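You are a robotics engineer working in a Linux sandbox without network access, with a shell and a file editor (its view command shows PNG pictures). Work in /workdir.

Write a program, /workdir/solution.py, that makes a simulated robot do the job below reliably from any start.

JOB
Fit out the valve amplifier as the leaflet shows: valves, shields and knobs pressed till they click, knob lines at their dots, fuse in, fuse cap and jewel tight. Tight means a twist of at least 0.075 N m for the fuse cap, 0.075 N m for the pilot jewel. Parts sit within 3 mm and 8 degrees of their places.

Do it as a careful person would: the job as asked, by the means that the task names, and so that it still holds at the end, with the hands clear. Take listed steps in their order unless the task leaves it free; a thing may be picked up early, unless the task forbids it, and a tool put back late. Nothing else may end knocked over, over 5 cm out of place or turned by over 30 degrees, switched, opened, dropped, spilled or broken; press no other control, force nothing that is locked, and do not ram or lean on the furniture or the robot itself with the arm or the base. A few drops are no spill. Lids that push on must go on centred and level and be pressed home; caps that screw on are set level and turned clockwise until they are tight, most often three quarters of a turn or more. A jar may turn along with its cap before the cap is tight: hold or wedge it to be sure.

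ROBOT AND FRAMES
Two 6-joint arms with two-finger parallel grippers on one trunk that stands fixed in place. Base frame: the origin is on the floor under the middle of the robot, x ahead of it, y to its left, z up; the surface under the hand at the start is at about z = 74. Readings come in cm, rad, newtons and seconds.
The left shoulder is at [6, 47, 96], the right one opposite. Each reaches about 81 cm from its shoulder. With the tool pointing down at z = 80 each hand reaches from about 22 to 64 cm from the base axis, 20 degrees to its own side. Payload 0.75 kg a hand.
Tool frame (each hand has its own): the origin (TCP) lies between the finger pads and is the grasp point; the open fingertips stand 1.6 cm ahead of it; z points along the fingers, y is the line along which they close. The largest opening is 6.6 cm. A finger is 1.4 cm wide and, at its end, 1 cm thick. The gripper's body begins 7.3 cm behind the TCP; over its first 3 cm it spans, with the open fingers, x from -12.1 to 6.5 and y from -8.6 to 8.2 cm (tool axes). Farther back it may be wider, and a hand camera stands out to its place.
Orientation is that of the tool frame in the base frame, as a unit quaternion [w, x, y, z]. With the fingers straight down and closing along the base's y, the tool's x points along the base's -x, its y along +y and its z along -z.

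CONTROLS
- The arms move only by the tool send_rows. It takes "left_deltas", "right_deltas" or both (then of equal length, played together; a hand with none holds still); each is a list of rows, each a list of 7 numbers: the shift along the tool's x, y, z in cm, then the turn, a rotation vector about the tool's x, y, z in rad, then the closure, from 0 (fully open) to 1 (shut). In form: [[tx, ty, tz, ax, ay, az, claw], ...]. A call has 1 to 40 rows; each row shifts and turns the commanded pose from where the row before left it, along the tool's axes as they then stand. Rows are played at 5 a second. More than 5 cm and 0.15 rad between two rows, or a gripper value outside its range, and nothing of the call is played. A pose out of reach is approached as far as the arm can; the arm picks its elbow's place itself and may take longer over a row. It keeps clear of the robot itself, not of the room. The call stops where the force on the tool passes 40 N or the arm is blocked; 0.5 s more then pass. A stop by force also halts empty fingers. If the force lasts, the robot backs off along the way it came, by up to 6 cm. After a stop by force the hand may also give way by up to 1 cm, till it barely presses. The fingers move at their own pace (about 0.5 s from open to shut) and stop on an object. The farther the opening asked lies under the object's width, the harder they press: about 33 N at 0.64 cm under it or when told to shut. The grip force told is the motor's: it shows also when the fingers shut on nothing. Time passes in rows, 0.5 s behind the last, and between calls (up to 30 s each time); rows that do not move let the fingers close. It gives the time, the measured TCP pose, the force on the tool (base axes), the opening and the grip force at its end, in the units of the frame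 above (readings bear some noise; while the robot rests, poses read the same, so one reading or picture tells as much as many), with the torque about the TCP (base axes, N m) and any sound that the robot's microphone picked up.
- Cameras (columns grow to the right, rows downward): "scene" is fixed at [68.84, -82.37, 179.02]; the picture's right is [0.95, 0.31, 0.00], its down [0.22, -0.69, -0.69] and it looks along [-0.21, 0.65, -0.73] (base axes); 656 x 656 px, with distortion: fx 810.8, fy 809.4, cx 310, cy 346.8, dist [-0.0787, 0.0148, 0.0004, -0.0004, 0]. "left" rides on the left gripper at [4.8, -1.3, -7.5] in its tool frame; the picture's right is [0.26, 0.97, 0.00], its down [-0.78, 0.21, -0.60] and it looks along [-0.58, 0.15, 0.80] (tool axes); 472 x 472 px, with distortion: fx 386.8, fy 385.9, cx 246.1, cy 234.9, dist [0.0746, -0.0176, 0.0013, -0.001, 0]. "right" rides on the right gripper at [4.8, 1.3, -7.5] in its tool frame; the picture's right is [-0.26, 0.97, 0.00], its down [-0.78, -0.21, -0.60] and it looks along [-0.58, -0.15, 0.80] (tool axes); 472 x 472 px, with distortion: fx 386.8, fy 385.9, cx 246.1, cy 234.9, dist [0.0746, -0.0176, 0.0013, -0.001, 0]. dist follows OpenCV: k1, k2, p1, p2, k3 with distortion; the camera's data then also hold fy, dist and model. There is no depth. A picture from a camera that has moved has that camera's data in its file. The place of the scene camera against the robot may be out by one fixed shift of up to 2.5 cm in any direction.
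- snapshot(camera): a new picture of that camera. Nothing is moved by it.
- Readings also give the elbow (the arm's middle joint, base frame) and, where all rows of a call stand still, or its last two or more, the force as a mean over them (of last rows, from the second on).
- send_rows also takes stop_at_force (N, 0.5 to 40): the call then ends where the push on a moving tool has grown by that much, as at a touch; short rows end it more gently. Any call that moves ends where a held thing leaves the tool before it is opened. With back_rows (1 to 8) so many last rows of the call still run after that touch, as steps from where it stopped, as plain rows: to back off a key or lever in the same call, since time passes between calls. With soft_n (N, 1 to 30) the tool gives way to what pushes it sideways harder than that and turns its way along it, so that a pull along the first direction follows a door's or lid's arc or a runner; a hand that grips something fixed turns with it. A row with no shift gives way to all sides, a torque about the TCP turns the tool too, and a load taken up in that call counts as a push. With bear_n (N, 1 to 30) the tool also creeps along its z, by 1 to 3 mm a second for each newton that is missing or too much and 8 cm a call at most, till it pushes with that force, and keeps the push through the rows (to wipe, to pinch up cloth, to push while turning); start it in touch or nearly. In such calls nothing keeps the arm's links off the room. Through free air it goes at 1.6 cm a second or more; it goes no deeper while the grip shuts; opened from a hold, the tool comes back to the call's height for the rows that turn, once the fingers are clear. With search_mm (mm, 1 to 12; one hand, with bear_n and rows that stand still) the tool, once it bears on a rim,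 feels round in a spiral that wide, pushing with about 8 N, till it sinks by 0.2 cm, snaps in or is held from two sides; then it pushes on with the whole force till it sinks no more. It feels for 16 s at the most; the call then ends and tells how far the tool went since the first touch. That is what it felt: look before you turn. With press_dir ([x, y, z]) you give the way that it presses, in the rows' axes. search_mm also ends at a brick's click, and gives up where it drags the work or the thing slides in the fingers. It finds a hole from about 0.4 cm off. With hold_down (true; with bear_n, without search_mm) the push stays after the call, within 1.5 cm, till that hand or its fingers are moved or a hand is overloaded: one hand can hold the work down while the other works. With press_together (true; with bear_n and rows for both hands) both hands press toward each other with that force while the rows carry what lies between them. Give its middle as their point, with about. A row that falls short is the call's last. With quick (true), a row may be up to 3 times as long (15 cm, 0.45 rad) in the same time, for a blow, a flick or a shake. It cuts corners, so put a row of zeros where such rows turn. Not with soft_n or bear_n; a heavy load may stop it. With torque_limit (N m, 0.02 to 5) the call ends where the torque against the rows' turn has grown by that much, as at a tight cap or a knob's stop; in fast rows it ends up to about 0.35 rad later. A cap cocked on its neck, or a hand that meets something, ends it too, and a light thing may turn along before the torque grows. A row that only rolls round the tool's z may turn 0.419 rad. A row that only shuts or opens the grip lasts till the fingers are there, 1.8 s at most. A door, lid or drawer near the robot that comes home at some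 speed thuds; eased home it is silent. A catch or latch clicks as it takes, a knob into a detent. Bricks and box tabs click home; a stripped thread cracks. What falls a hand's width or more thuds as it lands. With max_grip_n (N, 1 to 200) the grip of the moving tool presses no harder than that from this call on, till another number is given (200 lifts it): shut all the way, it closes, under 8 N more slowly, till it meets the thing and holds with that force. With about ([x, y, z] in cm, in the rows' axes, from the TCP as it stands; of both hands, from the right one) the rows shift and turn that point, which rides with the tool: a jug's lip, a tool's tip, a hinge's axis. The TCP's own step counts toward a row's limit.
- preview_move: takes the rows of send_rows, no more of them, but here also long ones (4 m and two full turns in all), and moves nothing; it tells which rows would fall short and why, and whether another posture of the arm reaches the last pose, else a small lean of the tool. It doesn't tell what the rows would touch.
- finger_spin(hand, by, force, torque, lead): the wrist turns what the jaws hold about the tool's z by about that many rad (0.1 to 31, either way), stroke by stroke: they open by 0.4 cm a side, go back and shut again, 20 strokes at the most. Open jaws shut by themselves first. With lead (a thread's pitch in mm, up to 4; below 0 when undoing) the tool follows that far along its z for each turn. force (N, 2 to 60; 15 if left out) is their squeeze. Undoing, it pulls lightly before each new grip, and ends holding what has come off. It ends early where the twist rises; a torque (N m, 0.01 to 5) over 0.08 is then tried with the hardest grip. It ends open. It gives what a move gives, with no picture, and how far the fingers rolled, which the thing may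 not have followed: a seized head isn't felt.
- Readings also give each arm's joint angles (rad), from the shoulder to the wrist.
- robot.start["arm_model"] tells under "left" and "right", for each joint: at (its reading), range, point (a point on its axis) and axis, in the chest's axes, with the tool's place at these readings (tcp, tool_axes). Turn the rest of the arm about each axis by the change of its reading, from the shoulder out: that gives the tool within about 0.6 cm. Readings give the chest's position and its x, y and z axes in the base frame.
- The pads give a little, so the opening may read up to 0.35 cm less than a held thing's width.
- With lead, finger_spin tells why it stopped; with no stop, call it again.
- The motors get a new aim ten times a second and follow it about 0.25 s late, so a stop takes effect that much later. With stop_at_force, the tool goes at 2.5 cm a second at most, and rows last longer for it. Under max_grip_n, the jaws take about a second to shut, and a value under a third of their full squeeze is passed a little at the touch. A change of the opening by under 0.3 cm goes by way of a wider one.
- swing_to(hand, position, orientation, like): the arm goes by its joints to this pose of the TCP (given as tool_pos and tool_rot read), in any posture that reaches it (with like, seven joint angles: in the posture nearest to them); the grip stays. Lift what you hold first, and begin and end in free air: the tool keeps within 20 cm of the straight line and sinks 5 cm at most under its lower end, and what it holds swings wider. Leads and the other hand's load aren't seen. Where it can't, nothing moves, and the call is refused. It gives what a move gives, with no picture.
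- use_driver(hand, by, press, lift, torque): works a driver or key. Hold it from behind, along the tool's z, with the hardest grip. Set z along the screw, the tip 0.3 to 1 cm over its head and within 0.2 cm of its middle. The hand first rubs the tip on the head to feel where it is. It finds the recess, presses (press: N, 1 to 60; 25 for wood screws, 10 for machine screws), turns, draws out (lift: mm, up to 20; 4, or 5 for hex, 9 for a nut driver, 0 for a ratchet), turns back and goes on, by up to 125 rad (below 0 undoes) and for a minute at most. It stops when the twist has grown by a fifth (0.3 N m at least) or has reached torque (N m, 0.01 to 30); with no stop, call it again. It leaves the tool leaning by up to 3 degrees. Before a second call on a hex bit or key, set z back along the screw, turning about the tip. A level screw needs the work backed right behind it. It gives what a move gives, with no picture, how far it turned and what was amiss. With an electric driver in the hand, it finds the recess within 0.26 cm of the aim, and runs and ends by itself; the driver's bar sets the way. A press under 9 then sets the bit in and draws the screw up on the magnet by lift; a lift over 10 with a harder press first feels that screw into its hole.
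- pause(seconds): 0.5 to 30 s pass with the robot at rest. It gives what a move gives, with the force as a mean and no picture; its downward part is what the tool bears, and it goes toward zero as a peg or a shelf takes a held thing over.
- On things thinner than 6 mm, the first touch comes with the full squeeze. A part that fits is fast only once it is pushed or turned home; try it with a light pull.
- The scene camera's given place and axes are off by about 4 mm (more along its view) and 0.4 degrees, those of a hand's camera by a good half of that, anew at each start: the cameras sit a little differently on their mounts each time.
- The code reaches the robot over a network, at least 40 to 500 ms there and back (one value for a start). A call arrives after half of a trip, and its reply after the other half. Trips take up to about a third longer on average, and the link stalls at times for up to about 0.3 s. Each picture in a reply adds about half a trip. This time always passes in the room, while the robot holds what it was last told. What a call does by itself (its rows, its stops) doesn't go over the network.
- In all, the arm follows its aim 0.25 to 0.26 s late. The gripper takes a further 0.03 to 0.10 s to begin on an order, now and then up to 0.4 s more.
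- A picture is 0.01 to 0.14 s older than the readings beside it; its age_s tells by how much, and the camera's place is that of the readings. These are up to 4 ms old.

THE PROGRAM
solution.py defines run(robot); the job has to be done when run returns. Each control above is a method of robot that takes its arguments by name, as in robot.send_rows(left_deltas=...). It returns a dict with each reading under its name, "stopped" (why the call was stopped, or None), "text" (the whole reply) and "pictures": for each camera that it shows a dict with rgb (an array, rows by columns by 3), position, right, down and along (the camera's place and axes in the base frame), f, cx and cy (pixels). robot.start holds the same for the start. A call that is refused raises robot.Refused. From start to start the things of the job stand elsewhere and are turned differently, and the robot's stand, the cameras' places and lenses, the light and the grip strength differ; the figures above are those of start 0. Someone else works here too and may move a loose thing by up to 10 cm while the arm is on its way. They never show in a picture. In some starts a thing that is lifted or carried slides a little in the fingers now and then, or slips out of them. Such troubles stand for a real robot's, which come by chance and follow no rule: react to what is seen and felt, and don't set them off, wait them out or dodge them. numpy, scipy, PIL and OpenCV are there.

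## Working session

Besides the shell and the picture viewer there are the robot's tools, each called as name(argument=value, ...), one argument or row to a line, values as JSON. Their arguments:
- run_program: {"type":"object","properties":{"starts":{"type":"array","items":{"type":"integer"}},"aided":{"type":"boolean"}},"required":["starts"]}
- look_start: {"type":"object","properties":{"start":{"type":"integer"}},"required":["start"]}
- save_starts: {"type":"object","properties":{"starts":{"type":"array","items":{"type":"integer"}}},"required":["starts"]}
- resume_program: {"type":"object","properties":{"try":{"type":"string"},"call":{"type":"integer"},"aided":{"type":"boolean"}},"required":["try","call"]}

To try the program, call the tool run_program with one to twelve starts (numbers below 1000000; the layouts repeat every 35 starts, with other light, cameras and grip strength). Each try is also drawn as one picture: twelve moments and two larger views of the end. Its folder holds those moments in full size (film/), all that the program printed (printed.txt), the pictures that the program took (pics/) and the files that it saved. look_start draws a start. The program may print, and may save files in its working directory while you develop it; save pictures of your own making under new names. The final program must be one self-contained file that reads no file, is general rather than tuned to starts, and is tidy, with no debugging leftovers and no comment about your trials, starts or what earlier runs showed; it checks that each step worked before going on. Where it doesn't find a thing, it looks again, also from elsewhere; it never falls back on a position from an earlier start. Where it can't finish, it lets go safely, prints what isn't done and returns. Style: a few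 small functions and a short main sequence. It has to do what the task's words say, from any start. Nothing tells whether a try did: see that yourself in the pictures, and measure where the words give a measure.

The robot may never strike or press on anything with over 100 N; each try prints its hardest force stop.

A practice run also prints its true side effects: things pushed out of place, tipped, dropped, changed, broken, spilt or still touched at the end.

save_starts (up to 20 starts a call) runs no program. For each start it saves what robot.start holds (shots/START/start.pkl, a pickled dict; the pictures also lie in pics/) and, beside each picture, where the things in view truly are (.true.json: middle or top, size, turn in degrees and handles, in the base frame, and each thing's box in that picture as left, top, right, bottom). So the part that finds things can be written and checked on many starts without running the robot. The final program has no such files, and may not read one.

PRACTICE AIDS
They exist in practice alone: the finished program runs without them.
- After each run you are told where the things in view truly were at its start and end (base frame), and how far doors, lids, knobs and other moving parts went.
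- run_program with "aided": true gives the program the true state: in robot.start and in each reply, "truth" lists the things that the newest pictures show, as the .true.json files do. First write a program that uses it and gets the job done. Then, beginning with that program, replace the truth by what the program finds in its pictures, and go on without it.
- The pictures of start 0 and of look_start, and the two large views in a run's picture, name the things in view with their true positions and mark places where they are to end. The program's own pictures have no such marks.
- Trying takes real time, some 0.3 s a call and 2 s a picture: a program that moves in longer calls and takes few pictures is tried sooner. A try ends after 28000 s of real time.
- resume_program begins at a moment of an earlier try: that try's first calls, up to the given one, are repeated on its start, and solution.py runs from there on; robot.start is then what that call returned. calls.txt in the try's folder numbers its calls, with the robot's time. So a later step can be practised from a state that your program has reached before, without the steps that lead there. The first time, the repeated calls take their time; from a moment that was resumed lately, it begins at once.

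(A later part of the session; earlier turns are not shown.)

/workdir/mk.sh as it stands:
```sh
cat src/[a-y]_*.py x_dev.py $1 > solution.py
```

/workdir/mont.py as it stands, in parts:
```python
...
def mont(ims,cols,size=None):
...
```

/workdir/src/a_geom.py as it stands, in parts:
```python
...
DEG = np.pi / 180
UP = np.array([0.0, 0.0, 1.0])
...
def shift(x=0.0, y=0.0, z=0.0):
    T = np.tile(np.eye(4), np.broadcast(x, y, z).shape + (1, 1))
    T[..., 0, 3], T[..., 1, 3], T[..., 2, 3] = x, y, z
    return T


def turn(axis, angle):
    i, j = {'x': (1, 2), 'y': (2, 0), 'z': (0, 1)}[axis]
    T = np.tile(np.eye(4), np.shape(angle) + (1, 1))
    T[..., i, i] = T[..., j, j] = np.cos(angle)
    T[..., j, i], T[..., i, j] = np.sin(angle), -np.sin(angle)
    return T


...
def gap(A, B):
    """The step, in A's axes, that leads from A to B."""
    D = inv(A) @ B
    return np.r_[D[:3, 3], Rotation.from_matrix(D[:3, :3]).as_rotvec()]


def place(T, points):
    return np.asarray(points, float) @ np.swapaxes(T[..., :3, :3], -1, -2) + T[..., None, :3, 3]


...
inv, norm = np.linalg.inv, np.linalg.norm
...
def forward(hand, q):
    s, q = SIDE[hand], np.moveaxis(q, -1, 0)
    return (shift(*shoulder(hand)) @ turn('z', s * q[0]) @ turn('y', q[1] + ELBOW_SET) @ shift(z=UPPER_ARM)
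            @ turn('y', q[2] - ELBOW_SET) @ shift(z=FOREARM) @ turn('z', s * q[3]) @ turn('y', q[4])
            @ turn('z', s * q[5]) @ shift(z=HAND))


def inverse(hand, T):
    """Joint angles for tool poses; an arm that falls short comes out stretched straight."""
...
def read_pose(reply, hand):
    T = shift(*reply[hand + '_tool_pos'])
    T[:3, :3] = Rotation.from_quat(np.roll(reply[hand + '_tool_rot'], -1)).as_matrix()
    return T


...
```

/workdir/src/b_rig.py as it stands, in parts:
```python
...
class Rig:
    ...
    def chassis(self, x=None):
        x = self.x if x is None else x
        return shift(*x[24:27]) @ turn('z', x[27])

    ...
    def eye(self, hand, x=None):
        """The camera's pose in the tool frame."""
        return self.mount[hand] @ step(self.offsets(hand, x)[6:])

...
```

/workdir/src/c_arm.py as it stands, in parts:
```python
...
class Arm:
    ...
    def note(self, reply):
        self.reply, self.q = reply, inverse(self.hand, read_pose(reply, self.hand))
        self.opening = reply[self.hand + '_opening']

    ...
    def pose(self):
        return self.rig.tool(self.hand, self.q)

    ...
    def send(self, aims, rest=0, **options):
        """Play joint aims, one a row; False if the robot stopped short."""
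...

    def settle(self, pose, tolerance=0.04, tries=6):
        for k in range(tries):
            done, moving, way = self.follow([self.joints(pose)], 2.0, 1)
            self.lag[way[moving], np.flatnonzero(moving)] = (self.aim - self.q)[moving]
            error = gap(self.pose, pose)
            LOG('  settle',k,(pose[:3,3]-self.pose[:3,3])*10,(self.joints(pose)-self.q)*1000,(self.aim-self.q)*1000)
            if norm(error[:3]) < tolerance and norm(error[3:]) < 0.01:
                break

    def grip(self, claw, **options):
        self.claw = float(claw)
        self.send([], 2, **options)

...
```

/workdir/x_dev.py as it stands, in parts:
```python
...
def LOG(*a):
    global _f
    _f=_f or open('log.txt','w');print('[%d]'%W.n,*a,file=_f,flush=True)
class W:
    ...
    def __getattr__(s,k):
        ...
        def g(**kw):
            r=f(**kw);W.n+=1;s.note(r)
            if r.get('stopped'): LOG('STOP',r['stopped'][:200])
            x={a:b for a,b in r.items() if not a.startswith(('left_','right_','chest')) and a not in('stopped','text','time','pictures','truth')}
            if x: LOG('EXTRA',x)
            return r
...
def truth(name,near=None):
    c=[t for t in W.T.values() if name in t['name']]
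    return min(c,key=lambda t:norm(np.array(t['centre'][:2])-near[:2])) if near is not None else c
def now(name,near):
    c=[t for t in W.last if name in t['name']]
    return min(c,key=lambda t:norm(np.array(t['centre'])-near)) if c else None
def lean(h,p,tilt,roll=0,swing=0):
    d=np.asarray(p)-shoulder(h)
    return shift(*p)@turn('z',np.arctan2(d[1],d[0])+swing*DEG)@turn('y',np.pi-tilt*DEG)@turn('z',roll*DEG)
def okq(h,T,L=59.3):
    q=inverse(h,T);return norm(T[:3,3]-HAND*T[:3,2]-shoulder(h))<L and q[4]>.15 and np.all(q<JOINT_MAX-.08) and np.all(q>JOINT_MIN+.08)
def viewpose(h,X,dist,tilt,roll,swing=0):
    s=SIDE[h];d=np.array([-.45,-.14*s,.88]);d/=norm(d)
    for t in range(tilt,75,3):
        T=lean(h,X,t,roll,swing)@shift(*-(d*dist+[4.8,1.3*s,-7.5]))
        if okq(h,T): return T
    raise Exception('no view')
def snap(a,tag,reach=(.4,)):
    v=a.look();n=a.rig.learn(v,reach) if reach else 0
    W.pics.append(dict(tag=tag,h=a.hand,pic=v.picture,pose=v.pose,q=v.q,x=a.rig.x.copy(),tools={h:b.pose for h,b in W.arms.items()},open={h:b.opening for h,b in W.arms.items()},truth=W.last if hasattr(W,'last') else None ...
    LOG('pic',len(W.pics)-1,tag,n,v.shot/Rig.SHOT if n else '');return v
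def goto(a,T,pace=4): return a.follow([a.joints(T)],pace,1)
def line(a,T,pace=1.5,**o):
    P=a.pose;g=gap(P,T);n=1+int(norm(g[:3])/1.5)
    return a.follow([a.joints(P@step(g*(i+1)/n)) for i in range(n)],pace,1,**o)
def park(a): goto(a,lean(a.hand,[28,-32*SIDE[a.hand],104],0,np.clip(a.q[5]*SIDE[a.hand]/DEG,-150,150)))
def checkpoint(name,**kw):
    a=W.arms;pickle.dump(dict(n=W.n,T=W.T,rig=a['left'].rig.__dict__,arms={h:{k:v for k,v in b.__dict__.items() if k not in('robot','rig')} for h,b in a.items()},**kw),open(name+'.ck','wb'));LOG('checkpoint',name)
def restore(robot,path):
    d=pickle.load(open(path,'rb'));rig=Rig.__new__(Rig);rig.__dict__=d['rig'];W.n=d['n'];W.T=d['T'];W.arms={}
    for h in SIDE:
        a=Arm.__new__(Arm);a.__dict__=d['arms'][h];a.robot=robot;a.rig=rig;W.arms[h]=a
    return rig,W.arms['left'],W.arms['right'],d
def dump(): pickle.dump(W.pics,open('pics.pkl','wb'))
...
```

```bash
cd /workdir; sed -i "s/and a not in('stopped','text','time','pictures','truth')/and a not in('stopped','text','time','pictures','truth','taken') and 'joints allow' not in a/" x_dev.py; cat > e7.py <<'E'
def run(robot):
    robot=W(robot);rig,L,R,d=restore(robot,'/workdir/runs/009_start1/a.ck')
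    T=lean('right',[55,-15,93],30,20);goto(R,T);q0=R.aim.copy()
    def pr(t):
        qj=np.array(R.reply['right_joint angles'])[[0,1,3,4,5,6]]
        LOG(t,((R.aim-q0)*1e3).round(0),'q',((qj-q0)*1e3).round(0),((R.q-q0)*1e3).round(0),(read_pose(R.reply,'right')[:3,3]-forward('right',q0)[:3,3])*10)
    pr('0')
    for k in range(4): R.send([],1);pr('still')
    for k in range(8): R.send([R.aim+[0,0,0,0,0,.003]],1);pr('roll')
    for k in range(8): R.send([R.aim+[.001,0,0,0,0,0]],1);pr('waist')
    for k in range(8): R.send([R.aim+[0,0,.003,0,0,0]],1);pr('elbow')
    for k in range(6): R.send([R.aim+[0,0,0,0,.003,0]],0);pr('pitch')
    print(R.reply['text'])
E
sh mk.sh e7.py
```

```text
(no output)
```

resume_program(
  try="009_start1",
  call=65,
  aided=true,
)

```text
start 1: the program ran to its end; ended at 133 s after 35 calls; force stops 0; side effects: none; picture: runs/010_start1/film.png
truly, at the start (base frame, cm): amplifier chassis middle [56.4, -23.4, 79.7], turned -48.0 degrees; glass fuse middle [39.6, -3.1, 76.0], turned -45.0 degrees; rectifier valve middle [59.9, 8.2, 78.6], turned -65.0 degrees; power valve middle [41.8, 23.2, 77.9], turned 86.0 degrees; power valve middle [49.8, 7.1, 78.4], turned -45.0 degrees; preamp valve middle [39.0, 4.2, 77.6], turned -45.0 degrees; valve shield middle [36.6, 15.6, 77.1], turned -166.0 degrees; preamp valve middle [43.0, 0.3, 77.6], turned -45.0 degrees; valve shield middle [46.4, 3.7, 78.7], turned -45.0 degrees; preamp valve middle [47.0, -3.7, 77.6], turned -45.0 degrees; valve shield middle [50.3, -0.3, 78.7], turned -45.0 degrees; pointer knob middle [26.4, -9.4, 75.0], turned 122.0 degrees; pointer knob middle [32.8, -9.9, 76.4], turned -45.0 degrees; pointer knob middle [36.8, -13.9,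 76.4], turned -45.0 degrees; pointer knob middle [32.2, -2.5, 76.4], turned -45.0 degrees; pointer knob middle [36.2, -6.5, 76.4], turned -45.0 degrees
truly, at the end (base frame, cm): amplifier chassis middle [56.4, -23.4, 79.7], turned -48.0 degrees; glass fuse middle [39.6, -3.1, 76.0], turned -45.0 degrees; rectifier valve middle [59.9, 8.2, 78.6], turned -65.0 degrees; power valve middle [41.8, 23.2, 77.9], turned 86.0 degrees; power valve middle [49.8, 7.1, 78.4], turned -45.0 degrees; preamp valve middle [39.0, 4.2, 77.6], turned -45.0 degrees; valve shield middle [36.6, 15.6, 77.1], turned -166.0 degrees; preamp valve middle [43.0, 0.3, 77.6], turned -45.0 degrees; valve shield middle [46.4, 3.7, 78.7], turned -45.0 degrees; preamp valve middle [47.0, -3.7, 77.6], turned -45.0 degrees; valve shield middle [50.3, -0.3, 78.7], turned -45.0 degrees; pointer knob middle [26.4, -9.4, 75.0], turned 122.0 degrees; pointer knob middle [32.8, -9.9, 76.4], turned -45.0 degrees; pointer knob middle [36.8, -13.9, 76.4], turned -45.0 degrees; pointer knob middle [32.2, -2.5, 76.4], turned -45.0 degrees; pointer knob middle [36.2, -6.5, 76.4], turned -45.0 degrees
time: 133.2
left_tool_pos: [26.76, 32.09, 104.67]
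left_tool_rot: [-0.007, 0.243, 0.969, -0.041]
left_contact_force: [1.4, -0.1, 0.1]
left_wrist_torque: [-0.01, 0.02, -0.03]
left_opening: 6.6
left_grip_force: 0.0
left_joint angles: [0.557, -0.351, 0.0, 1.977, 0.084, 1.504, 0.059]
left_elbow: [2.08, 49.62, 126.06]
right_tool_pos: [54.18, -15.45, 91.67]
right_tool_rot: [0.205, -0.084, 0.968, 0.115]
right_contact_force: [-3.1, -2.1, 1.1]
right_wrist_torque: [0.1, -0.31, 0.0]
right_opening: 6.58
right_grip_force: 0.1
right_joint angles: [0.576, 0.52, 0.0, 1.379, 0.016, 0.77, 0.394]
right_elbow: [22.64, -36.19, 119.12]
right joints allow a turn about the tool's z of: [2.618, -3.316]
chest position: [-0.03, 0.0, 96.0]
chest axes: [[1.0, 0.0, 0.0], [0.0, 1.0, 0.0], [0.0, 0.0, 1.0]]
```

```bash
cd /workdir; cut -c1-170 runs/010_start1/log.txt | sed 's/\. / /g; s/  */ /g'
```

```text
[66] 0 [0 0 0 0 0 0.] q [ 3 -13 16 1 6 -5.] [ 3 -14 16 -1 5 -1.] [-4.85 -1.09 1.74]
[67] still [0 0 0 0 0 0.] q [ 2 -13 14 1 5 -5.] [ 3 -13 14 -1 6 0.] [-4.35 -1.19 1.74]
[68] still [0 0 0 0 0 0.] q [ 2 -13 14 1 5 -5.] [ 2 -12 12 -1 7 -1.] [-3.95 -1.29 1.84]
[69] still [0 0 0 0 0 0.] q [ 2 -11 14 1 5 -5.] [ 1 -13 14 2 3 -5.] [-3.85 -1.29 1.94]
[70] still [0 0 0 0 0 0.] q [ 2 -11 13 1 5 -5.] [ 1 -13 13 2 4 -5.] [-3.65 -1.19 1.94]
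[71] roll [0 0 0 0 0 3.] q [ 2 -11 13 1 5 -0.] [ 2 -12 12 -1 4 3.] [-3.45 -1.19 2.04]
[72] roll [0 0 0 0 0 6.] q [ 2 -8 11 1 3 -0.] [ 1 -9 10 1 4 2.] [-3.15 -0.99 0.74]
[73] roll [0 0 0 0 0 9.] q [ 2 -8 9 1 3 4.] [ 1 -8 10 0 2 6.] [-2.65 -0.69 0.84]
[74] roll [ 0 0 0 0 0 12.] q [ 2 -6 7 1 3 4.] [ 1 -7 7 0 3 6.] [-2.25 -0.39 0.94]
[75] roll [ 0 0 0 0 0 15.] q [ 2 -6 7 3 3 11.] [ 1 -7 6 1 2 12.] [-2.05 -0.29 1.14]
[76] roll [ 0 0 0 0 0 18.] q [ 2 -6 7 3 3 11.] [ 1 -6 6 1 3 12.] [-1.95 -0.19 1.14]
[77] roll [ 0 0 0 0 0 21.] q [ 2 -6 7 5 1 12.] [ 1 -6 6 2 1 16.] [-1.95 0.01 1.14]
[78] roll [ 0 0 0 0 0 24.] q [ 2 -6 7 5 -1 12.] [ 2 -7 8 0 -1 17.] [-1.85 0.01 1.14]
[79] waist [ 1 0 0 0 0 24.] q [-0 -6 6 5 -1 18.] [ 1 -6 7 3 -0 19.] [-1.75 0.01 1.04]
[80] waist [ 2 0 0 0 0 24.] q [-0 -6 6 5 -1 18.] [ 1 -6 6 3 -0 19.] [-1.65 0.11 1.04]
[81] waist [ 3 0 0 0 0 24.] q [ 2 -4 6 5 -1 18.] [ 1 -5 5 3 0 19.] [-1.55 0.21 1.04]
[82] waist [ 4 0 0 0 0 24.] q [ 2 -4 6 5 -1 19.] [ 1 -5 5 5 -1 19.] [-1.45 0.31 1.04]
[83] waist [ 5 0 0 0 0 24.] q [ 2 -4 6 5 -1 21.] [ 1 -6 7 3 -4 24.] [-1.45 0.41 1.14]
[84] waist [ 6 0 0 0 0 24.] q [ 3 -4 4 3 -1 25.] [ 3 -5 6 1 -3 26.] [-1.75 1.21 1.24]
[85] waist [ 7 0 0 0 0 24.] q [ 3 -4 4 3 -1 25.] [ 3 -5 5 1 -3 26.] [-1.75 1.31 1.24]
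[86] waist [ 8 0 0 0 0 24.] q [ 3 -4 4 3 -1 25.] [ 3 -4 2 4 0 23.] [-1.65 1.51 1.14]
[87] elbow [ 8 0 3 0 0 24.] q [ 3 -4 4 8 3 16.] [ 4 -4 2 6 5 19.] [-3.05 2.21 1.04]
[88] elbow [ 8 0 6 0 0 24.] q [ 3 -3 4 7 3 18.] [ 4 -4 2 7 5 18.] [-2.95 2.11 0.94]
[89] elbow [ 8 0 9 0 0 24.] q [ 3 -3 6 8 -1 19.] [ 4 -5 6 10 -2 18.] [-2.85 2.51 0.64]
[90] elbow [ 8 0 12 0 0 24.] q [ 3 -3 6 3 1 23.] [ 3 -4 7 5 -1 20.] [-2.65 1.31 -0.06]
[91] elbow [ 8 0 15 0 0 24.] q [ 5 -3 11 3 1 23.] [ 4 -3 10 3 1 25.] [-3.95 0.81 -2.46]
[92] elbow [ 8 0 18 0 0 24.] q [ 5 -3 16 3 -2 25.] [ 5 -2 14 1 -1 26.] [-4.65 0.61 -4.36]
[93] elbow [ 8 0 21 0 0 24.] q [ 5 -3 18 3 -2 25.] [ 5 -2 15 1 -2 26.] [-4.75 0.61 -4.66]
[94] elbow [ 8 0 24 0 0 24.] q [ 5 -3 25 3 -2 25.] [ 5 -3 24 -0 -2 28.] [-6.65 -0.59 -7.36]
[95] pitch [ 8 0 24 0 3 24.] q [ 5 -3 25 3 -1 25.] [ 5 -3 25 -0 -3 28.] [-6.75 -0.59 -7.46]
[96] pitch [ 8 0 24 0 6 24.] q [ 5 -3 25 3 -1 25.] [ 4 -3 25 5 -3 21.] [-6.95 -0.69 -7.66]
[97] pitch [ 8 0 24 0 9 24.] q [ 5 -1 25 3 -1 25.] [ 4 -3 26 5 -3 22.] [-7.15 -0.69 -7.86]
[98] pitch [ 8 0 24 0 12 24.] q [ 7 -1 25 3 8 19.] [ 7 -2 25 2 7 22.] [-9.15 -0.39 -8.86]
[99] pitch [ 8 0 24 0 15 24.] q [ 7 -1 25 5 10 19.] [ 8 -2 25 2 7 23.] [-9.35 -0.19 -8.96]
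[100] pitch [ 8 0 24 0 18 24.] q [ 7 -1 25 7 12 19.] [ 7 -2 25 5 11 20.] [-9.75 -0.59 -9.16]
```

```bash
cd /workdir; sed -i "/LOG('  settle'/d" src/c_arm.py; python - <<'E'
s=open('/workdir/src/c_arm.py').read()
s=s.replace("tolerance=0.04, tries=6","tolerance=0.07, tries=6").replace("norm(error[3:]) < 0.01","norm(error[3:]) < 0.02")
open('/workdir/src/c_arm.py','w').write(s)
E
cat >> x_dev.py <<'E'
def st(a,t,ref=None):
    r=a.reply;h=a.hand;P=a.pose
    LOG(t,'p',P[:3,3] if ref is None else (P[:3,3]-ref[:3,3])*10,'' if ref is None else ref[:3,:3]@gap(ref,P)[3:]/DEG,'F',np.array(r[h+'_contact_force']),'T',np.array(r[h+'_wrist_torque']),'o',a.opening,r[h+'_grip_force'],'lag',((a.aim-a.q)*1e3).round(0))
def xpick(a,c,tilt,width,roll=0,swing=0,up=9):
    G=lean(a.hand,c,tilt,roll,swing);assert okq(a.hand,G,59.8),'reach'
    a.claw=1-(width+1.2)/6.6;goto(a,shift(z=up+3)@G);line(a,shift(z=4)@G);line(a,G);a.settle(G);st(a,'at',G);a.grip(1);st(a,'gripped',G);P=a.pose
    line(a,shift(z=2)@P);line(a,shift(z=up)@P);st(a,'lifted');return P
def observe(L,X,tag,dist=20,tilt=20,roll=0,swing=0):
    goto(L,viewpose(L.hand,X,dist,tilt,roll,swing));return snap(L,tag)
def aimcam(h,E,X,rolls=range(-180,180,15)):
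    z=np.array(X,float)-E;z/=norm(z);x=np.cross(z,UP);x/=norm(x);C=shift(*E);C[:3,:3]=np.c_[x,np.cross(z,x),z];best=None
    for r in rolls:
        T=C@turn('z',r*DEG)@turn('x',-12*DEG)@inv(W.arms[h].rig.eye(h))
        if okq(h,T):
            q=inverse(h,T);c=abs(q[3])+.3*abs(q[5])+abs(q[4]-1)
            if best is None or c<best[0]: best=c,T
    return best and best[1]
def tr(name,near):
    t=now(name,np.array(near));return t and (t['centre'],t['tilt'],t['yaw'],t['foot_top_z'])
E
cat > e8.py <<'E'
def run(robot):
    robot=W(robot);rig,L,R,d=restore(robot,'/workdir/runs/009_start1/a.ck')
    try:
        C=lambda x,y,z=0:place(rig.chassis(),[[x,y,z]])[0]
        P=xpick(R,[47,-3.7,79.6],22,2.1);snap(R,'held')
        hg=P[2,3]-74.9
        T=lean('right',[40,-8,92],22);goto(R,T)
        for E in ([30,8,96],[42,12,96]):
            V=aimcam('left',np.array(E,float),[38,-10,92])
            if V is not None: goto(L,V);snap(L,'obs');LOG(tr('preamp',[40,-8,90]),R.pose[:3,3])
        S=C(-4.2,.2,.97);T=lean('right',S+[0,0,hg],22)
        goto(R,shift(z=5)@T);line(R,shift(z=.6)@T);R.settle(shift(z=.6)@T);st(R,'above',T);snap(R,'above');LOG(tr('preamp',S),S)
        V=aimcam('left',S+[-14,16,14],S);goto(L,V);snap(L,'obs')
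        checkpoint('b',T=T,S=S) if 0 else checkpoint('b',G=T,S=S)
        r=robot.send_rows(right_deltas=[[0,0,0,0,0,0,1]]*15,bear_n=15,press_dir=[float(x) for x in -T[2,:3]],search_mm=4);R.note(r);st(R,'pressed',T);print(r['text'][:1500])
        snap(R,'in');snap(L,'obs');LOG(tr('preamp',S),S)
    finally: dump()
E
sh mk.sh e8.py; cat > pv.py <<'E'
import sys,pickle;from mont import *
P=pickle.load(open(f'runs/{sys.argv[1]}/pics.pkl','rb'))
sel=eval(sys.argv[2]) if len(sys.argv)>2 and sys.argv[2] else range(len(P));sz=int(sys.argv[3]) if len(sys.argv)>3 else 472;cols=int(sys.argv[4]) if len(sys.argv)>4 else 3
ims=[]
for i in sel:
    im=cv2.resize(P[i]['pic']['rgb'][...,::-1],(sz,sz),interpolation=cv2.INTER_AREA if sz<472 else cv2.INTER_CUBIC);cv2.putText(im,f"{i}{P[i]['h'][0]} {P[i]['tag']}",(5,20),0,.6,(0,255,0),2);ims.append(im)
cv2.imwrite('v/z.png',mont(ims,cols))
E
cat > lg.sh <<'E'
cut -c1-${2:-230} runs/$1/log.txt | sed 's/\. / /g; s/  */ /g; s/\[ /[/g' | grep -v "\] pic "
E
```

```text
(no output)
```

resume_program(
  try="009_start1",
  call=65,
  aided=true,
)

```text
start 1: the program ran to its end; ended at 134 s after 24 calls; force stops 0; side effects: amp preamp2 is still touched; picture: runs/011_start1/film.png
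truly, at the start (base frame, cm): amplifier chassis middle [56.4, -23.4, 79.7], turned -48.0 degrees; glass fuse middle [39.6, -3.1, 76.0], turned -45.0 degrees; rectifier valve middle [59.9, 8.2, 78.6], turned -65.0 degrees; power valve middle [41.8, 23.2, 77.9], turned 86.0 degrees; power valve middle [49.8, 7.1, 78.4], turned -45.0 degrees; preamp valve middle [39.0, 4.2, 77.6], turned -45.0 degrees; valve shield middle [36.6, 15.6, 77.1], turned -166.0 degrees; preamp valve middle [43.0, 0.3, 77.6], turned -45.0 degrees; valve shield middle [46.4, 3.7, 78.7], turned -45.0 degrees; preamp valve middle [47.0, -3.7, 77.6], turned -45.0 degrees; valve shield middle [50.3, -0.3, 78.7], turned -45.0 degrees; pointer knob middle [26.4, -9.4, 75.0], turned 122.0 degrees; pointer knob middle [32.8, -9.9, 76.4], turned -45.0 degrees; pointer knob middle [36.8, -13.9, 76.4], turned -45.0 degrees; pointer knob middle [32.2, -2.5, 76.4], turned -45.0 degrees; pointer knob middle [36.2, -6.5, 76.4], turned -45.0 degrees
truly, at the end (base frame, cm): amplifier chassis middle [56.4, -23.4, 79.7], turned -48.0 degrees; rectifier valve middle [59.9, 8.2, 78.6], turned -65.0 degrees; power valve middle [49.7, 7.0, 78.4], turned -45.0 degrees; valve shield middle [36.6, 15.6, 77.1], turned -166.0 degrees; valve shield middle [46.3, 3.6, 78.7], turned -45.0 degrees; preamp valve middle [53.8, -20.1, 82.7], turned -65.0 degrees; valve shield middle [50.3, -0.4, 78.7], turned -45.0 degrees; pointer knob middle [26.4, -9.4, 75.0], turned 122.0 degrees; pointer knob middle [32.7, -10.0, 76.4], turned -45.0 degrees; pointer knob middle [36.7, -13.9, 76.4], turned -45.0 degrees; pointer knob middle [32.2, -2.6, 76.4], turned -45.0 degrees; pointer knob middle [36.1, -6.6, 76.4], turned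 -45.0 degrees; pilot jewel middle [40.1, -10.5, 76.6], turned -45.0 degrees; valve rack middle [41.2, -1.5, 74.8], turned -45.0 degrees; amplifier leaflet middle [83.7, -15.8, 87.3], turned -49.0 degrees; cloth tray middle [76.4, -15.6, 53.1], turned -45.0 degrees
time: 134.0
left_tool_pos: [46.41, -9.4, 91.34]
left_tool_rot: [0.194, 0.294, 0.899, -0.261]
left_contact_force: [-6.2, 8.4, -2.1]
left_mean force: [-13.52, 17.11, -0.98]
left_wrist_torque: [-0.18, -0.2, 0.12]
left_opening: 6.6
left_grip_force: 0.1
left_joint angles: [0.885, 0.946, 0.0, 0.677, 0.283, 0.909, 0.147]
left_elbow: [23.47, 25.51, 108.72]
right_tool_pos: [53.92, -20.21, 84.4]
right_tool_rot: [0.186, -0.223, 0.955, 0.056]
right_contact_force: [-1.1, -0.7, 1.9]
right_mean force: [-2.03, -0.15, 10.35]
right_wrist_torque: [0.19, -0.13, 0.0]
right_opening: 1.94
right_grip_force: 32.7
right_joint angles: [0.508, 0.576, 0.0, 1.518, 0.009, 0.658, 0.042]
right_elbow: [24.86, -36.62, 118.02]
right joints allow a turn about the tool's z of: [2.967, -2.967]
the right tool went since the first touch: [-0.02, 0.13, -0.58]
chest position: [-0.05, 0.0, 96.0]
chest axes: [[1.0, 0.0, 0.0003], [0.0, 1.0, 0.0], [-0.0003, 0.0, 1.0]]
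heard: snap
stopped in row 15 (right hand): it sank and bears again, or is held from two sides; the commanded pose is now the measured one
```

```bash
cd /workdir; sh lg.sh 011_start1; python pv.py 011_start1
```

```text
[69] at p [-0.11 -0.46 -0.2 ] [-0.11 0.29 -0.36] F [-5.6 -6.9 2.4] T [0.17 -0.27 0.02] o 3.3 0.1 lag [3 3 7 6 -5 -3.]
[70] gripped p [-0.51 -0.36 -0.5 ] [0.01 0.34 -0.45] F [-2.7 -3.2 2.7] T [0.05 0.02 -0.03] o 1.96 32.8 lag [2 3 5 4 -2 -4.]
[72] lifted p [46.77 -3.79 88.22] F [-0.2 0.1 -7.6] T [0.25 -0.23 0 ] o 1.93 32.4 lag [1 -35 -10 2 5 0.]
[76] ([40.0, -7.9, 90.5], 1, -43.0, [87.8, 93.3]) [40 -7.91 92.34]
[78] ([40.0, -7.9, 90.6], 1, -43.0, [87.8, 93.3]) [40 -7.91 92.34]
[83] above p [-0.22 0.24 6.14] [0.18 -0.05 0.12] F [-1 1.1 3 ] T [-0.2 0.23 0.07] o 1.93 33.4 lag [-2 11 -2 -10 1 11.]
[84] ([53.8, -20.2, 84.0], 0, -62.0, [81.3, 86.8]) [53.74 -20.15 80.67]
[86] checkpoint b
[87] STOP stopped in row 15 (right hand): it sank and bears again, or is held from two sides; the commanded pose is now the measured one
[87] EXTRA {'the right tool went since the first touch': [-0.02, 0.13, -0.58], 'heard': 'snap', 'stopped in row 15 (right hand)': 'it sank and bears again, or is held from two sides; the commanded pose is now the measured one'}
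[87] pressed p [0.96 1.59 -7.75] [0.62 -0.75 -0.46] F [-1.1 -0.7 1.9] T [0.19 -0.13 0 ] o 1.94 32.7 lag [-5 -10 -20 -3 56 -6.]
[89] ([53.8, -20.1, 82.7], 2, -65.0, [79.9, 85.5]) [53.74 -20.15 80.67]
```

View /workdir/v/z.png

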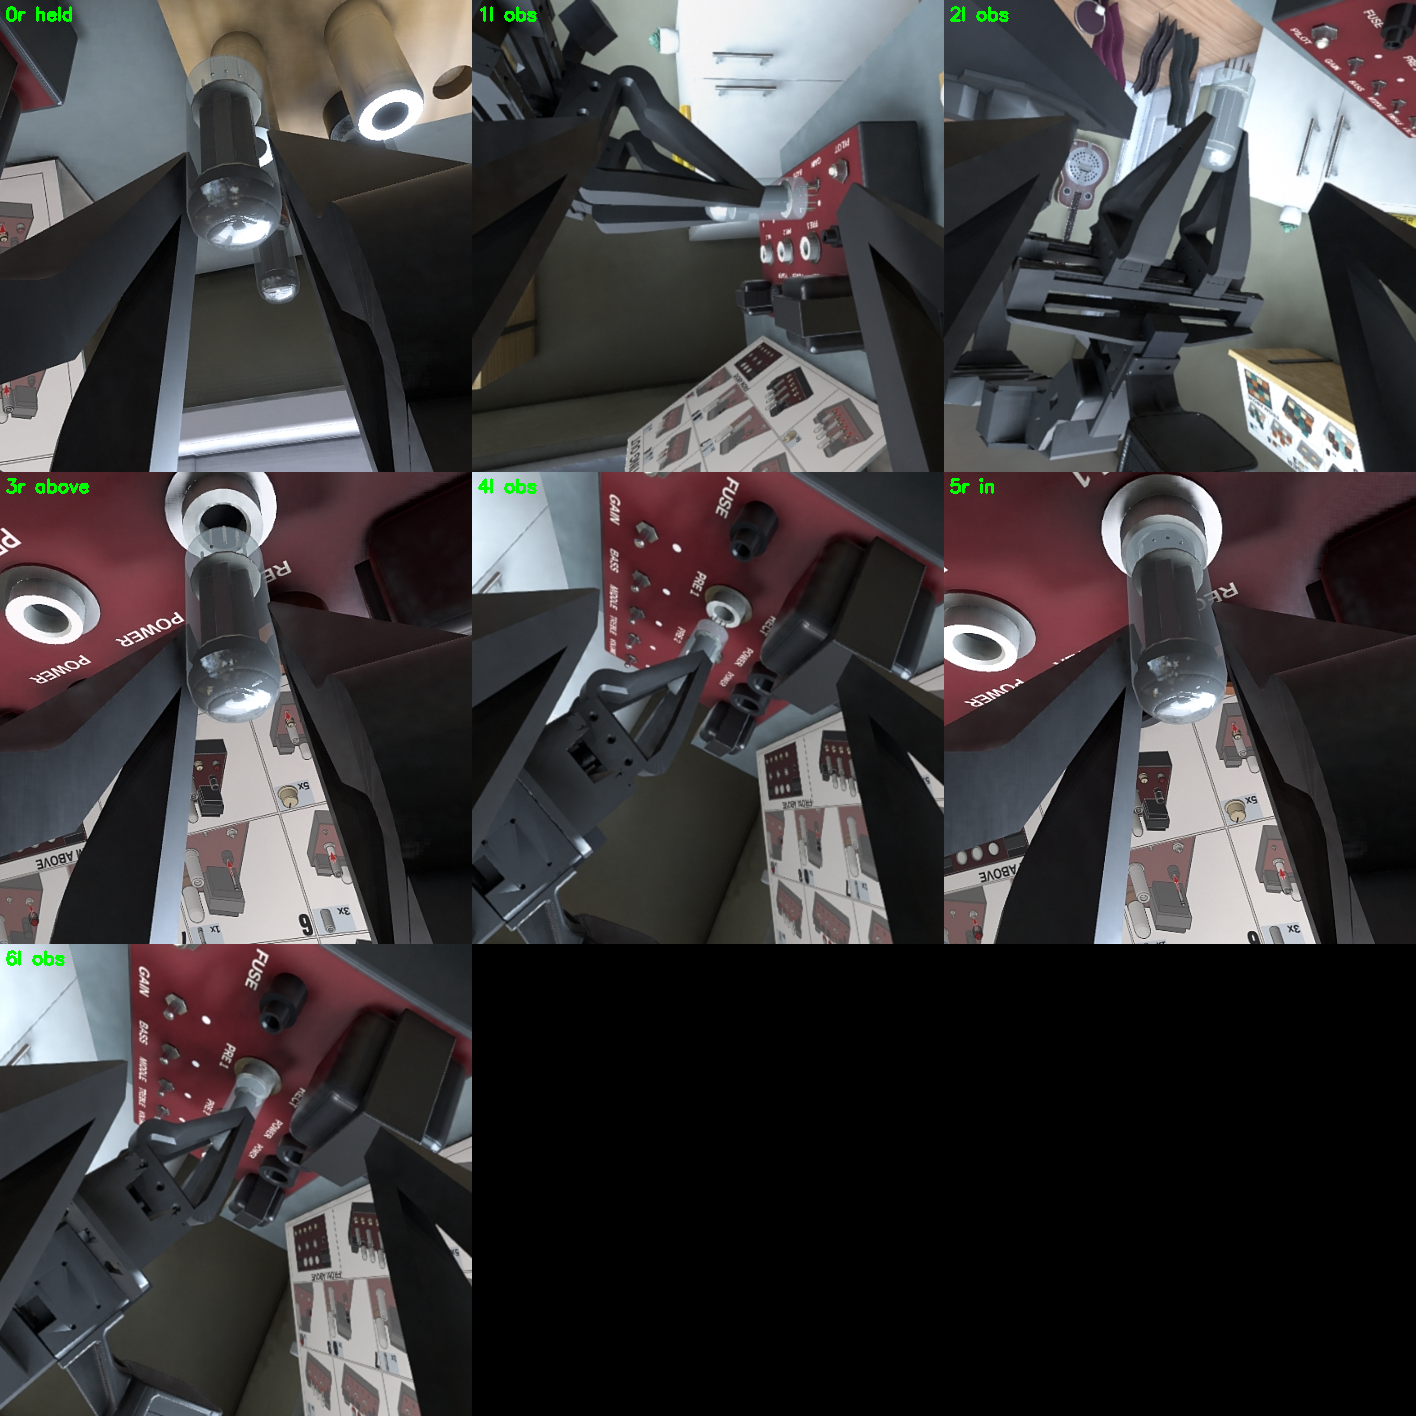

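```bash
cd /workdir; cat >> x_dev.py <<'E'
def xpress(a,T,n=15,s=4,**o):
    r=a.robot.send_rows(**{a.hand+'_deltas':[[0,0,0,0,0,0,a.claw]]*15},bear_n=n,press_dir=[float(x) for x in -T[2,:3]],**(dict(search_mm=s) if s else {}),**o);a.note(r);a.aim=a.q;st(a,'pressed',T)
def xrelease(a,w,up=7):
    a.grip(1-(w+.8)/6.6);P=a.pose;line(a,shift(z=up)@P)
E
python - <<'E'
s=open('/workdir/x_dev.py').read()
s=s.replace("and 'joints allow' not in a","and 'joints allow' not in a and not a.startswith('stopped')")
open('/workdir/x_dev.py','w').write(s)
E
cat > e9.py <<'E'
def run(robot):
    robot=W(robot);rig,L,R,d=restore(robot,'/workdir/runs/011_start1/b.ck');W.n=89;R.note(robot.start);L.note(robot.start);R.aim=R.q
    try:
        C=lambda x,y,z=0:place(rig.chassis(),[[x,y,z]])[0]
        park(L);xrelease(R,2.1)
        goto(R,viewpose('right',[38,-3,75],24,25,150));snap(R,'tray');LOG([(t['name'],t['centre'],t['size']) for t in W.last if 'cap' in t['name'] or 'jewel' in t['name'] or 'rack' in t['name']])
        for name,near,below,tilt,w,site in [('power',[49.7,7,78.4],1.3,33,3.2,(.8,5.8,1.22)),('shield',[50.3,-.4,78.7],.3,24,2.7,(-4.2,.2,5.8)),('glass fuse',[39.6,-3.1,76],-.5,0,.6,(-11,-.4,2.15)),('knob',[36.1,-6.6,76.4],-.4,0,1.7,(-1.7,-5.8,1.1))]:
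            t=now(name,np.array(near)) or truth(name,np.array(near));c=np.array(t['centre']);foot,top=t['foot_top_z'];LOG(name,c,foot,top)
            goto(R,lean('right',[44,-12,96],tilt))
            P=xpick(R,[c[0],c[1],top-below],tilt,w);hg=P[2,3]-foot
            T=lean('right',[42,-10,95],tilt);goto(R,T);snap(R,'held');X=T[:3,3]-[0,0,hg*.6]
            V=aimcam('left',X+[2,15,2],X)
            if V is not None: goto(L,V);snap(L,'obs');LOG(tr(name,X),R.pose[:3,3]-[0,0,hg])
            park(L)
            S=C(*site);T=lean('right',S+[0,0,hg],tilt)
            if name=='knob': T=shift(*(S+[0,0,hg]))@turn('z',-3*DEG)@inv(shift(*P[:3,3]))@P
            goto(R,shift(z=3)@T);line(R,shift(z=.5)@T);R.settle(shift(z=.5)@T);snap(R,'above');R.settle(shift(z=.5)@T);st(R,'above',T);LOG(tr(name,S),S)
            checkpoint(name.split()[-1],G=T,S=S)
            xpress(R,T);snap(R,'in');LOG(tr(name,S),S);xrelease(R,w)
        checkpoint('end')
    finally: dump()
E
sh mk.sh e9.py
```

```text
(no output)
```

resume_program(
  try="011_start1",
  call=89,
  aided=true,
)

```text
start 1: the program ran to its end; ended at 386 s after 150 calls; force stops 1, the hardest at 40 N; side effects: none; picture: runs/012_start1/film.png
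truly, at the start (base frame, cm): amplifier chassis middle [56.4, -23.4, 79.7], turned -48.0 degrees; glass fuse middle [39.6, -3.1, 76.0], turned -45.0 degrees; rectifier valve middle [59.9, 8.2, 78.6], turned -65.0 degrees; power valve middle [41.8, 23.2, 77.9], turned 86.0 degrees; power valve middle [49.8, 7.1, 78.4], turned -45.0 degrees; preamp valve middle [39.0, 4.2, 77.6], turned -45.0 degrees; valve shield middle [36.6, 15.6, 77.1], turned -166.0 degrees; preamp valve middle [43.0, 0.3, 77.6], turned -45.0 degrees; valve shield middle [46.4, 3.7, 78.7], turned -45.0 degrees; preamp valve middle [47.0, -3.7, 77.6], turned -45.0 degrees; valve shield middle [50.3, -0.3, 78.7], turned -45.0 degrees; pointer knob middle [26.4, -9.4, 75.0], turned 122.0 degrees; pointer knob middle [32.8, -9.9, 76.4], turned -45.0 degrees; pointer knob middle [36.8, -13.9, 76.4], turned -45.0 degrees; pointer knob middle [32.2, -2.5, 76.4], turned -45.0 degrees; pointer knob middle [36.2, -6.5, 76.4], turned -45.0 degrees
truly, at the end (base frame, cm): amplifier chassis middle [56.4, -23.4, 79.7], turned -48.0 degrees; glass fuse middle [39.8, -3.1, 76.0], turned -45.0 degrees; rectifier valve middle [59.9, 8.2, 78.6], turned -65.0 degrees; power valve middle [41.8, 23.2, 77.9], turned 86.0 degrees; power valve middle [62.4, -20.5, 84.8], turned -71.0 degrees; valve shield middle [36.6, 15.6, 77.1], turned -166.0 degrees; valve shield middle [54.1, -20.0, 83.6], turned -63.0 degrees; pointer knob middle [26.4, -9.4, 75.0], turned 122.0 degrees; pointer knob middle [33.0, -9.9, 76.4], turned -45.0 degrees; pointer knob middle [37.0, -13.8, 76.4], turned -45.0 degrees; pointer knob middle [32.4, -2.5, 76.4], turned -45.0 degrees; pointer knob middle [36.8, -0.5, 76.6], turned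 -95.0 degrees; pilot jewel middle [40.4, -10.4, 76.6], turned -45.0 degrees; valve rack middle [41.5, -1.4, 74.8], turned -45.0 degrees; amplifier leaflet middle [83.7, -15.8, 87.3], turned -49.0 degrees; cloth tray middle [76.4, -15.6, 53.1], turned -45.0 degrees
```

```bash
cd /workdir; ls runs | tail -1; tail -1 runs/011_start1/calls.txt; sh lg.sh 012_start1; python pv.py 012_start1 "range(1,17)" 400 4
```

```text
012_start1
89 134.2 s snapshot
[94] [('fuse cap', [33.0, 5.5, 75.1], [2.1, 2.1, 2.2])]
[94] power [49.7 7 78.4] 74.5 82.4
[104] at p [-0.6 -0.28 1.94] [-0.22 -0.12 -0.19] F [18.7 22.9 -5 ] T [-0.36 0.17 0.05] o 4.42 0.1 lag [3 -37 4 20 -1 -7.]
[105] gripped p [-1.29 0.21 2.24] [-0.14 0.04 -0.24] F [11.2 11.9 0.1] T [0.1 0.04 0 ] o 2.79 33.2 lag [3 -36 5 18 -2 -8.]
[107] lifted p [49.46 7.17 90.23] F [-1.9 -1.9 -6.8] T [0.22 -0.23 0 ] o 2.79 32.8 lag [1 -34 -11 15 10 -2.]
[111] ([41.9, -9.9, 92.9], 1, -51.0, [88.9, 96.8]) [41.74 -9.9 88.86]
[127] above p [1.15 0.85 7.38] [0.04 -0.28 0.02] F [13.6 5.8 -3.7] T [0 0.18 -0.05] o 2.79 32.6 lag [5 -28 -1 -3 4 0.]
[127] ([61.5, -20.1, 85.6], 1, -70.0, [81.6, 89.6]) [61.25 -20.12 80.92]
[127] checkpoint power
[128] EXTRA {'the right tool went since the first touch': [-0.12, -0.91, 0.01]}
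[128] pressed p [5.43 -4.34 -0.5 ] [1.55 -4.65 0.35] F [13.1 3.3 12.1] T [-0.21 0.21 -0.02] o 2.79 33.2 lag [0 0 0 0 0 0.]
[129] ([62.1, -20.6, 84.8], 5, -70.0, [80.7, 88.9]) [61.25 -20.12 80.92]
[131] shield [50.3 -0.3 78.7] 75.6 81.8
[141] at p [0.56 -1.55 -0.41] [-0.24 0.01 0.04] F [-13.1 -12.7 2.5] T [0.16 -0.2 -0.05] o 3.96 0.0 lag [-9 -9 -23 -20 -2 -2.]
[142] gripped p [1.06 -2.34 -0.5 ] [-0.5 -0.22 -0.03] F [-1.6 -0.8 2.2] T [-0.09 0.21 -0.04] o 2.62 33.4 lag [-10 -9 -25 -12 -2 -6.]
[144] lifted p [50.66 -0.66 90.18] F [-1.1 0.3 -7.1] T [0.24 -0.17 0 ] o 2.62 33.0 lag [-5 -67 2 -21 -22 -1.]
[148] ([42.0, -10.3, 92.2], 0, -45.0, [89.1, 95.3]) [41.8 -10.29 88.99]
[164] above p [0.09 -0.98 5.12] [-0.12 -0.07 -0.06] F [14.3 8.7 -2 ] T [0 0.16 -0.02] o 2.62 33.5 lag [-11 -52 -6 -9 -11 -6.]
[164] ([53.9, -20.2, 89.1], 0, -62.0, [86.0, 92.2]) [53.75 -20.15 85.5 ]
[164] checkpoint shield
[165] EXTRA {'the right tool went since the first touch': [-0.06, 0.16, -4.51]}
[165] pressed p [1.9 1.7 -49.48] [1.2 -2.17 -0.03] F [-3.8 -1.5 9.2] T [-0.16 0.56 0.03] o 2.62 33.0 lag [0 0 0 0 0 0.]
[166] ([54.0, -20.0, 83.7], 2, -63.0, [80.5, 86.8]) [53.75 -20.15 85.5 ]
[168] glass fuse [39.5 -3.2 76 ] 74.4 77.6
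[177] STOP stopped in row 2 (right hand): the force on the tool passed its limit at 40 N (the readings are from after the stop); the commanded pose is now the measured one
[177] EXTRA {'stops so far': '1, the hardest at 40 N'}
[178] EXTRA {'stops so far': '1, the hardest at 40 N'}
[178] at p [6.4 1.85 10.73] [1.04 -1.11 -0.11] F [11.3 11.1 9 ] T [-0.28 0.28 0.05] o 1.79 0.0 lag [6 17 5 5 4 2.]
[179] EXTRA {'stops so far': '1, the hardest at 40 N'}
[179] gripped p [2.98 4.74 11.32] [1.31 -0.86 -0 ] F [-3.4 -3.8 6.8] T [0.25 -0.15 -0.06] o 0.0 25.6 lag [-0 18 5 -2 4 0.]
[180] EXTRA {'stops so far': '1, the hardest at 40 N'}
[181] EXTRA {'stops so far': '1, the hardest at 40 N'}
[181] lifted p [39.72 -2.83 90.01] F [-1.6 -2.8 -6 ] T [0.26 -0.12 0 ] o 0.0 26.0 lag [0 -16 -15 -8 4 3.]
[182] EXTRA {'stops so far': '1, the hardest at 40 N'}
[184] EXTRA {'stops so far': '1, the hardest at 40 N'}
[185] ([39.6, -3.2, 76.0], 0, -45.0, [74.4, 77.6]) [42.13 -10.62 91.34]
[186] EXTRA {'stops so far': '1, the hardest at 40 N'}
[187] EXTRA {'stops so far': '1, the hardest at 40 N'}
[188] EXTRA {'stops so far': '1, the hardest at 40 N'}
[189] EXTRA {'stops so far': '1, the hardest at 40 N'}
[190] EXTRA {'stops so far': '1, the hardest at 40 N'}
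[191] EXTRA {'stops so far': '1, the hardest at 40 N'}
[192] EXTRA {'stops so far': '1, the hardest at 40 N'}
[194] EXTRA {'stops so far': '1, the hardest at 40 N'}
[195] EXTRA {'stops so far': '1, the hardest at 40 N'}
[196] EXTRA {'stops so far': '1, the hardest at 40 N'}
[197] EXTRA {'stops so far': '1, the hardest at 40 N'}
[198] EXTRA {'stops so far': '1, the hardest at 40 N'}
[199] EXTRA {'stops so far': '1, the hardest at 40 N'}
[199] above p [-1.63 -0.55 3.32] [-0.22 0.39 0.15] F [-14 -10.4 -1.1] T [0.31 -0.2 -0.03] o 0.0 25.5 lag [-1 18 -17 -13 11 6.]
[199] ([39.6, -3.2, 76.0], 0, -45.0, [74.4, 77.6]) [48.74 -15.52 81.85]
[199] checkpoint fuse
[200] EXTRA {'the right tool went since the first touch': [-0.17, -1.03, -0.02], 'stops so far': '1, the hardest at 40 N'}
[200] pressed p [-1.99 -10.25 -32.73] [1.29 -0.57 0.47] F [16.6 14.5 10.4] T [0.04 0.25 0.02] o 0.0 26.4 lag [0 0 0 0 0 0.]
[201] ([39.6, -3.2, 76.0], 0, -45.0, [74.4, 77.6]) [48.74 -15.52 81.85]
[202] EXTRA {'stops so far': '1, the hardest at 40 N'}
[203] EXTRA {'stops so far': '1, the hardest at 40 N'}
[203] knob [36.1 -6.5 76.4] 75.6 77.3
[204] EXTRA {'stops so far': '1, the hardest at 40 N'}
[205] EXTRA {'stops so far': '1, the hardest at 40 N'}
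[206] EXTRA {'stops so far': '1, the hardest at 40 N'}
[207] EXTRA {'stops so far': '1, the hardest at 40 N'}
[208] EXTRA {'stops so far': '1, the hardest at 40 N'}
[209] EXTRA {'stops so far': '1, the hardest at 40 N'}
[210] EXTRA {'stops so far': '1, the hardest at 40 N'}
[211] EXTRA {'stops so far': '1, the hardest at 40 N'}
[212] EXTRA {'stops so far': '1, the hardest at 40 N'}
[213] EXTRA {'stops so far': '1, the hardest at 40 N'}
[213] at p [-0.49 -0.58 -0.19] [-0.17 0.01 -0.36] F [1.2 0.6 -5.8] T [0.18 -0.12 -0.02] o 2.93 0.2 lag [8 -45 -27 13 -2 -15.]
[214] EXTRA {'stops so far': '1, the hardest at 40 N'}
[214] gripped p [-0.6 0.02 0.42] [-0.12 -0.09 -0.21] F [4.7 4.9 -5 ] T [-0.01 -0.01 -0.07] o 0.02 25.8 lag [7 -44 -27 14 -2 -14.]
[215] EXTRA {'stops so far': '1, the hardest at 40 N'}
[216] EXTRA {'stops so far': '1, the hardest at 40 N'}
[216] lifted p [36.04 -6.41 86.66] F [-0.4 -0.9 -7.4] T [0.27 -0.13 0.02] o 0.02 26.3 lag [5 -49 -24 14 -2 -12.]
[217] EXTRA {'stops so far': '1, the hardest at 40 N'}
[219] EXTRA {'stops so far': '1, the hardest at 40 N'}
[220] ([37.0, -13.8, 76.4], 0, -45.0, [75.6, 77.3]) [41.96 -9.8 92.91]
[221] EXTRA {'stops so far': '1, the hardest at 40 N'}
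[222] EXTRA {'stops so far': '1, the hardest at 40 N'}
[223] EXTRA {'stops so far': '1, the hardest at 40 N'}
[224] EXTRA {'stops so far': '1, the hardest at 40 N'}
[225] EXTRA {'stops so far': '1, the hardest at 40 N'}
[226] EXTRA {'stops so far': '1, the hardest at 40 N'}
[227] EXTRA {'stops so far': '1, the hardest at 40 N'}
[228] EXTRA {'stops so far': '1, the hardest at 40 N'}
[229] EXTRA {'stops so far': '1, the hardest at 40 N'}
[231] EXTRA {'stops so far': '1, the hardest at 40 N'}
[232] EXTRA {'stops so far': '1, the hardest at 40 N'}
[233] EXTRA {'stops so far': '1, the hardest at 40 N'}
[234] EXTRA {'stops so far': '1, the hardest at 40 N'}
[235] EXTRA {'stops so far': '1, the hardest at 40 N'}
[235] above p [0.14 -0.15 5.47] [-0 0.01 0.31] F [5.1 2.6 -5.8] T [0.07 0.08 -0.07] o 0.02 25.7 lag [5 -40 -21 17 -6 -7.]
[235] ([37.0, -13.8, 76.4], 0, -45.0, [75.6, 77.3]) [50.98 -26.04 80.8 ]
[235] checkpoint knob
[236] EXTRA {'the right tool went since the first touch': [-0.41, -0.35, -0.01], 'stops so far': '1, the hardest at 40 N'}
[236] pressed p [3.57 -0.65 -4.51] [1.13 -3 0.14] F [4.1 0.3 13.3] T [-0.21 0.35 -0.01] o 0.02 25.9 lag [0 0 0 0 0 0.]
[237] ([37.0, -13.8, 76.4], 0, -45.0, [75.6, 77.3]) [50.98 -26.04 80.8 ]
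[238] EXTRA {'stops so far': '1, the hardest at 40 N'}
[239] EXTRA {'stops so far': '1, the hardest at 40 N'}
[239] checkpoint end
```

```bash
cd /workdir; sed -i "s/and not a.startswith('stopped')/and not a.startswith('stop')/" x_dev.py; python pv.py 012_start1 "[1,2,3,4,6,7,8,10,14]" 472 3
```

```text
(no output)
```

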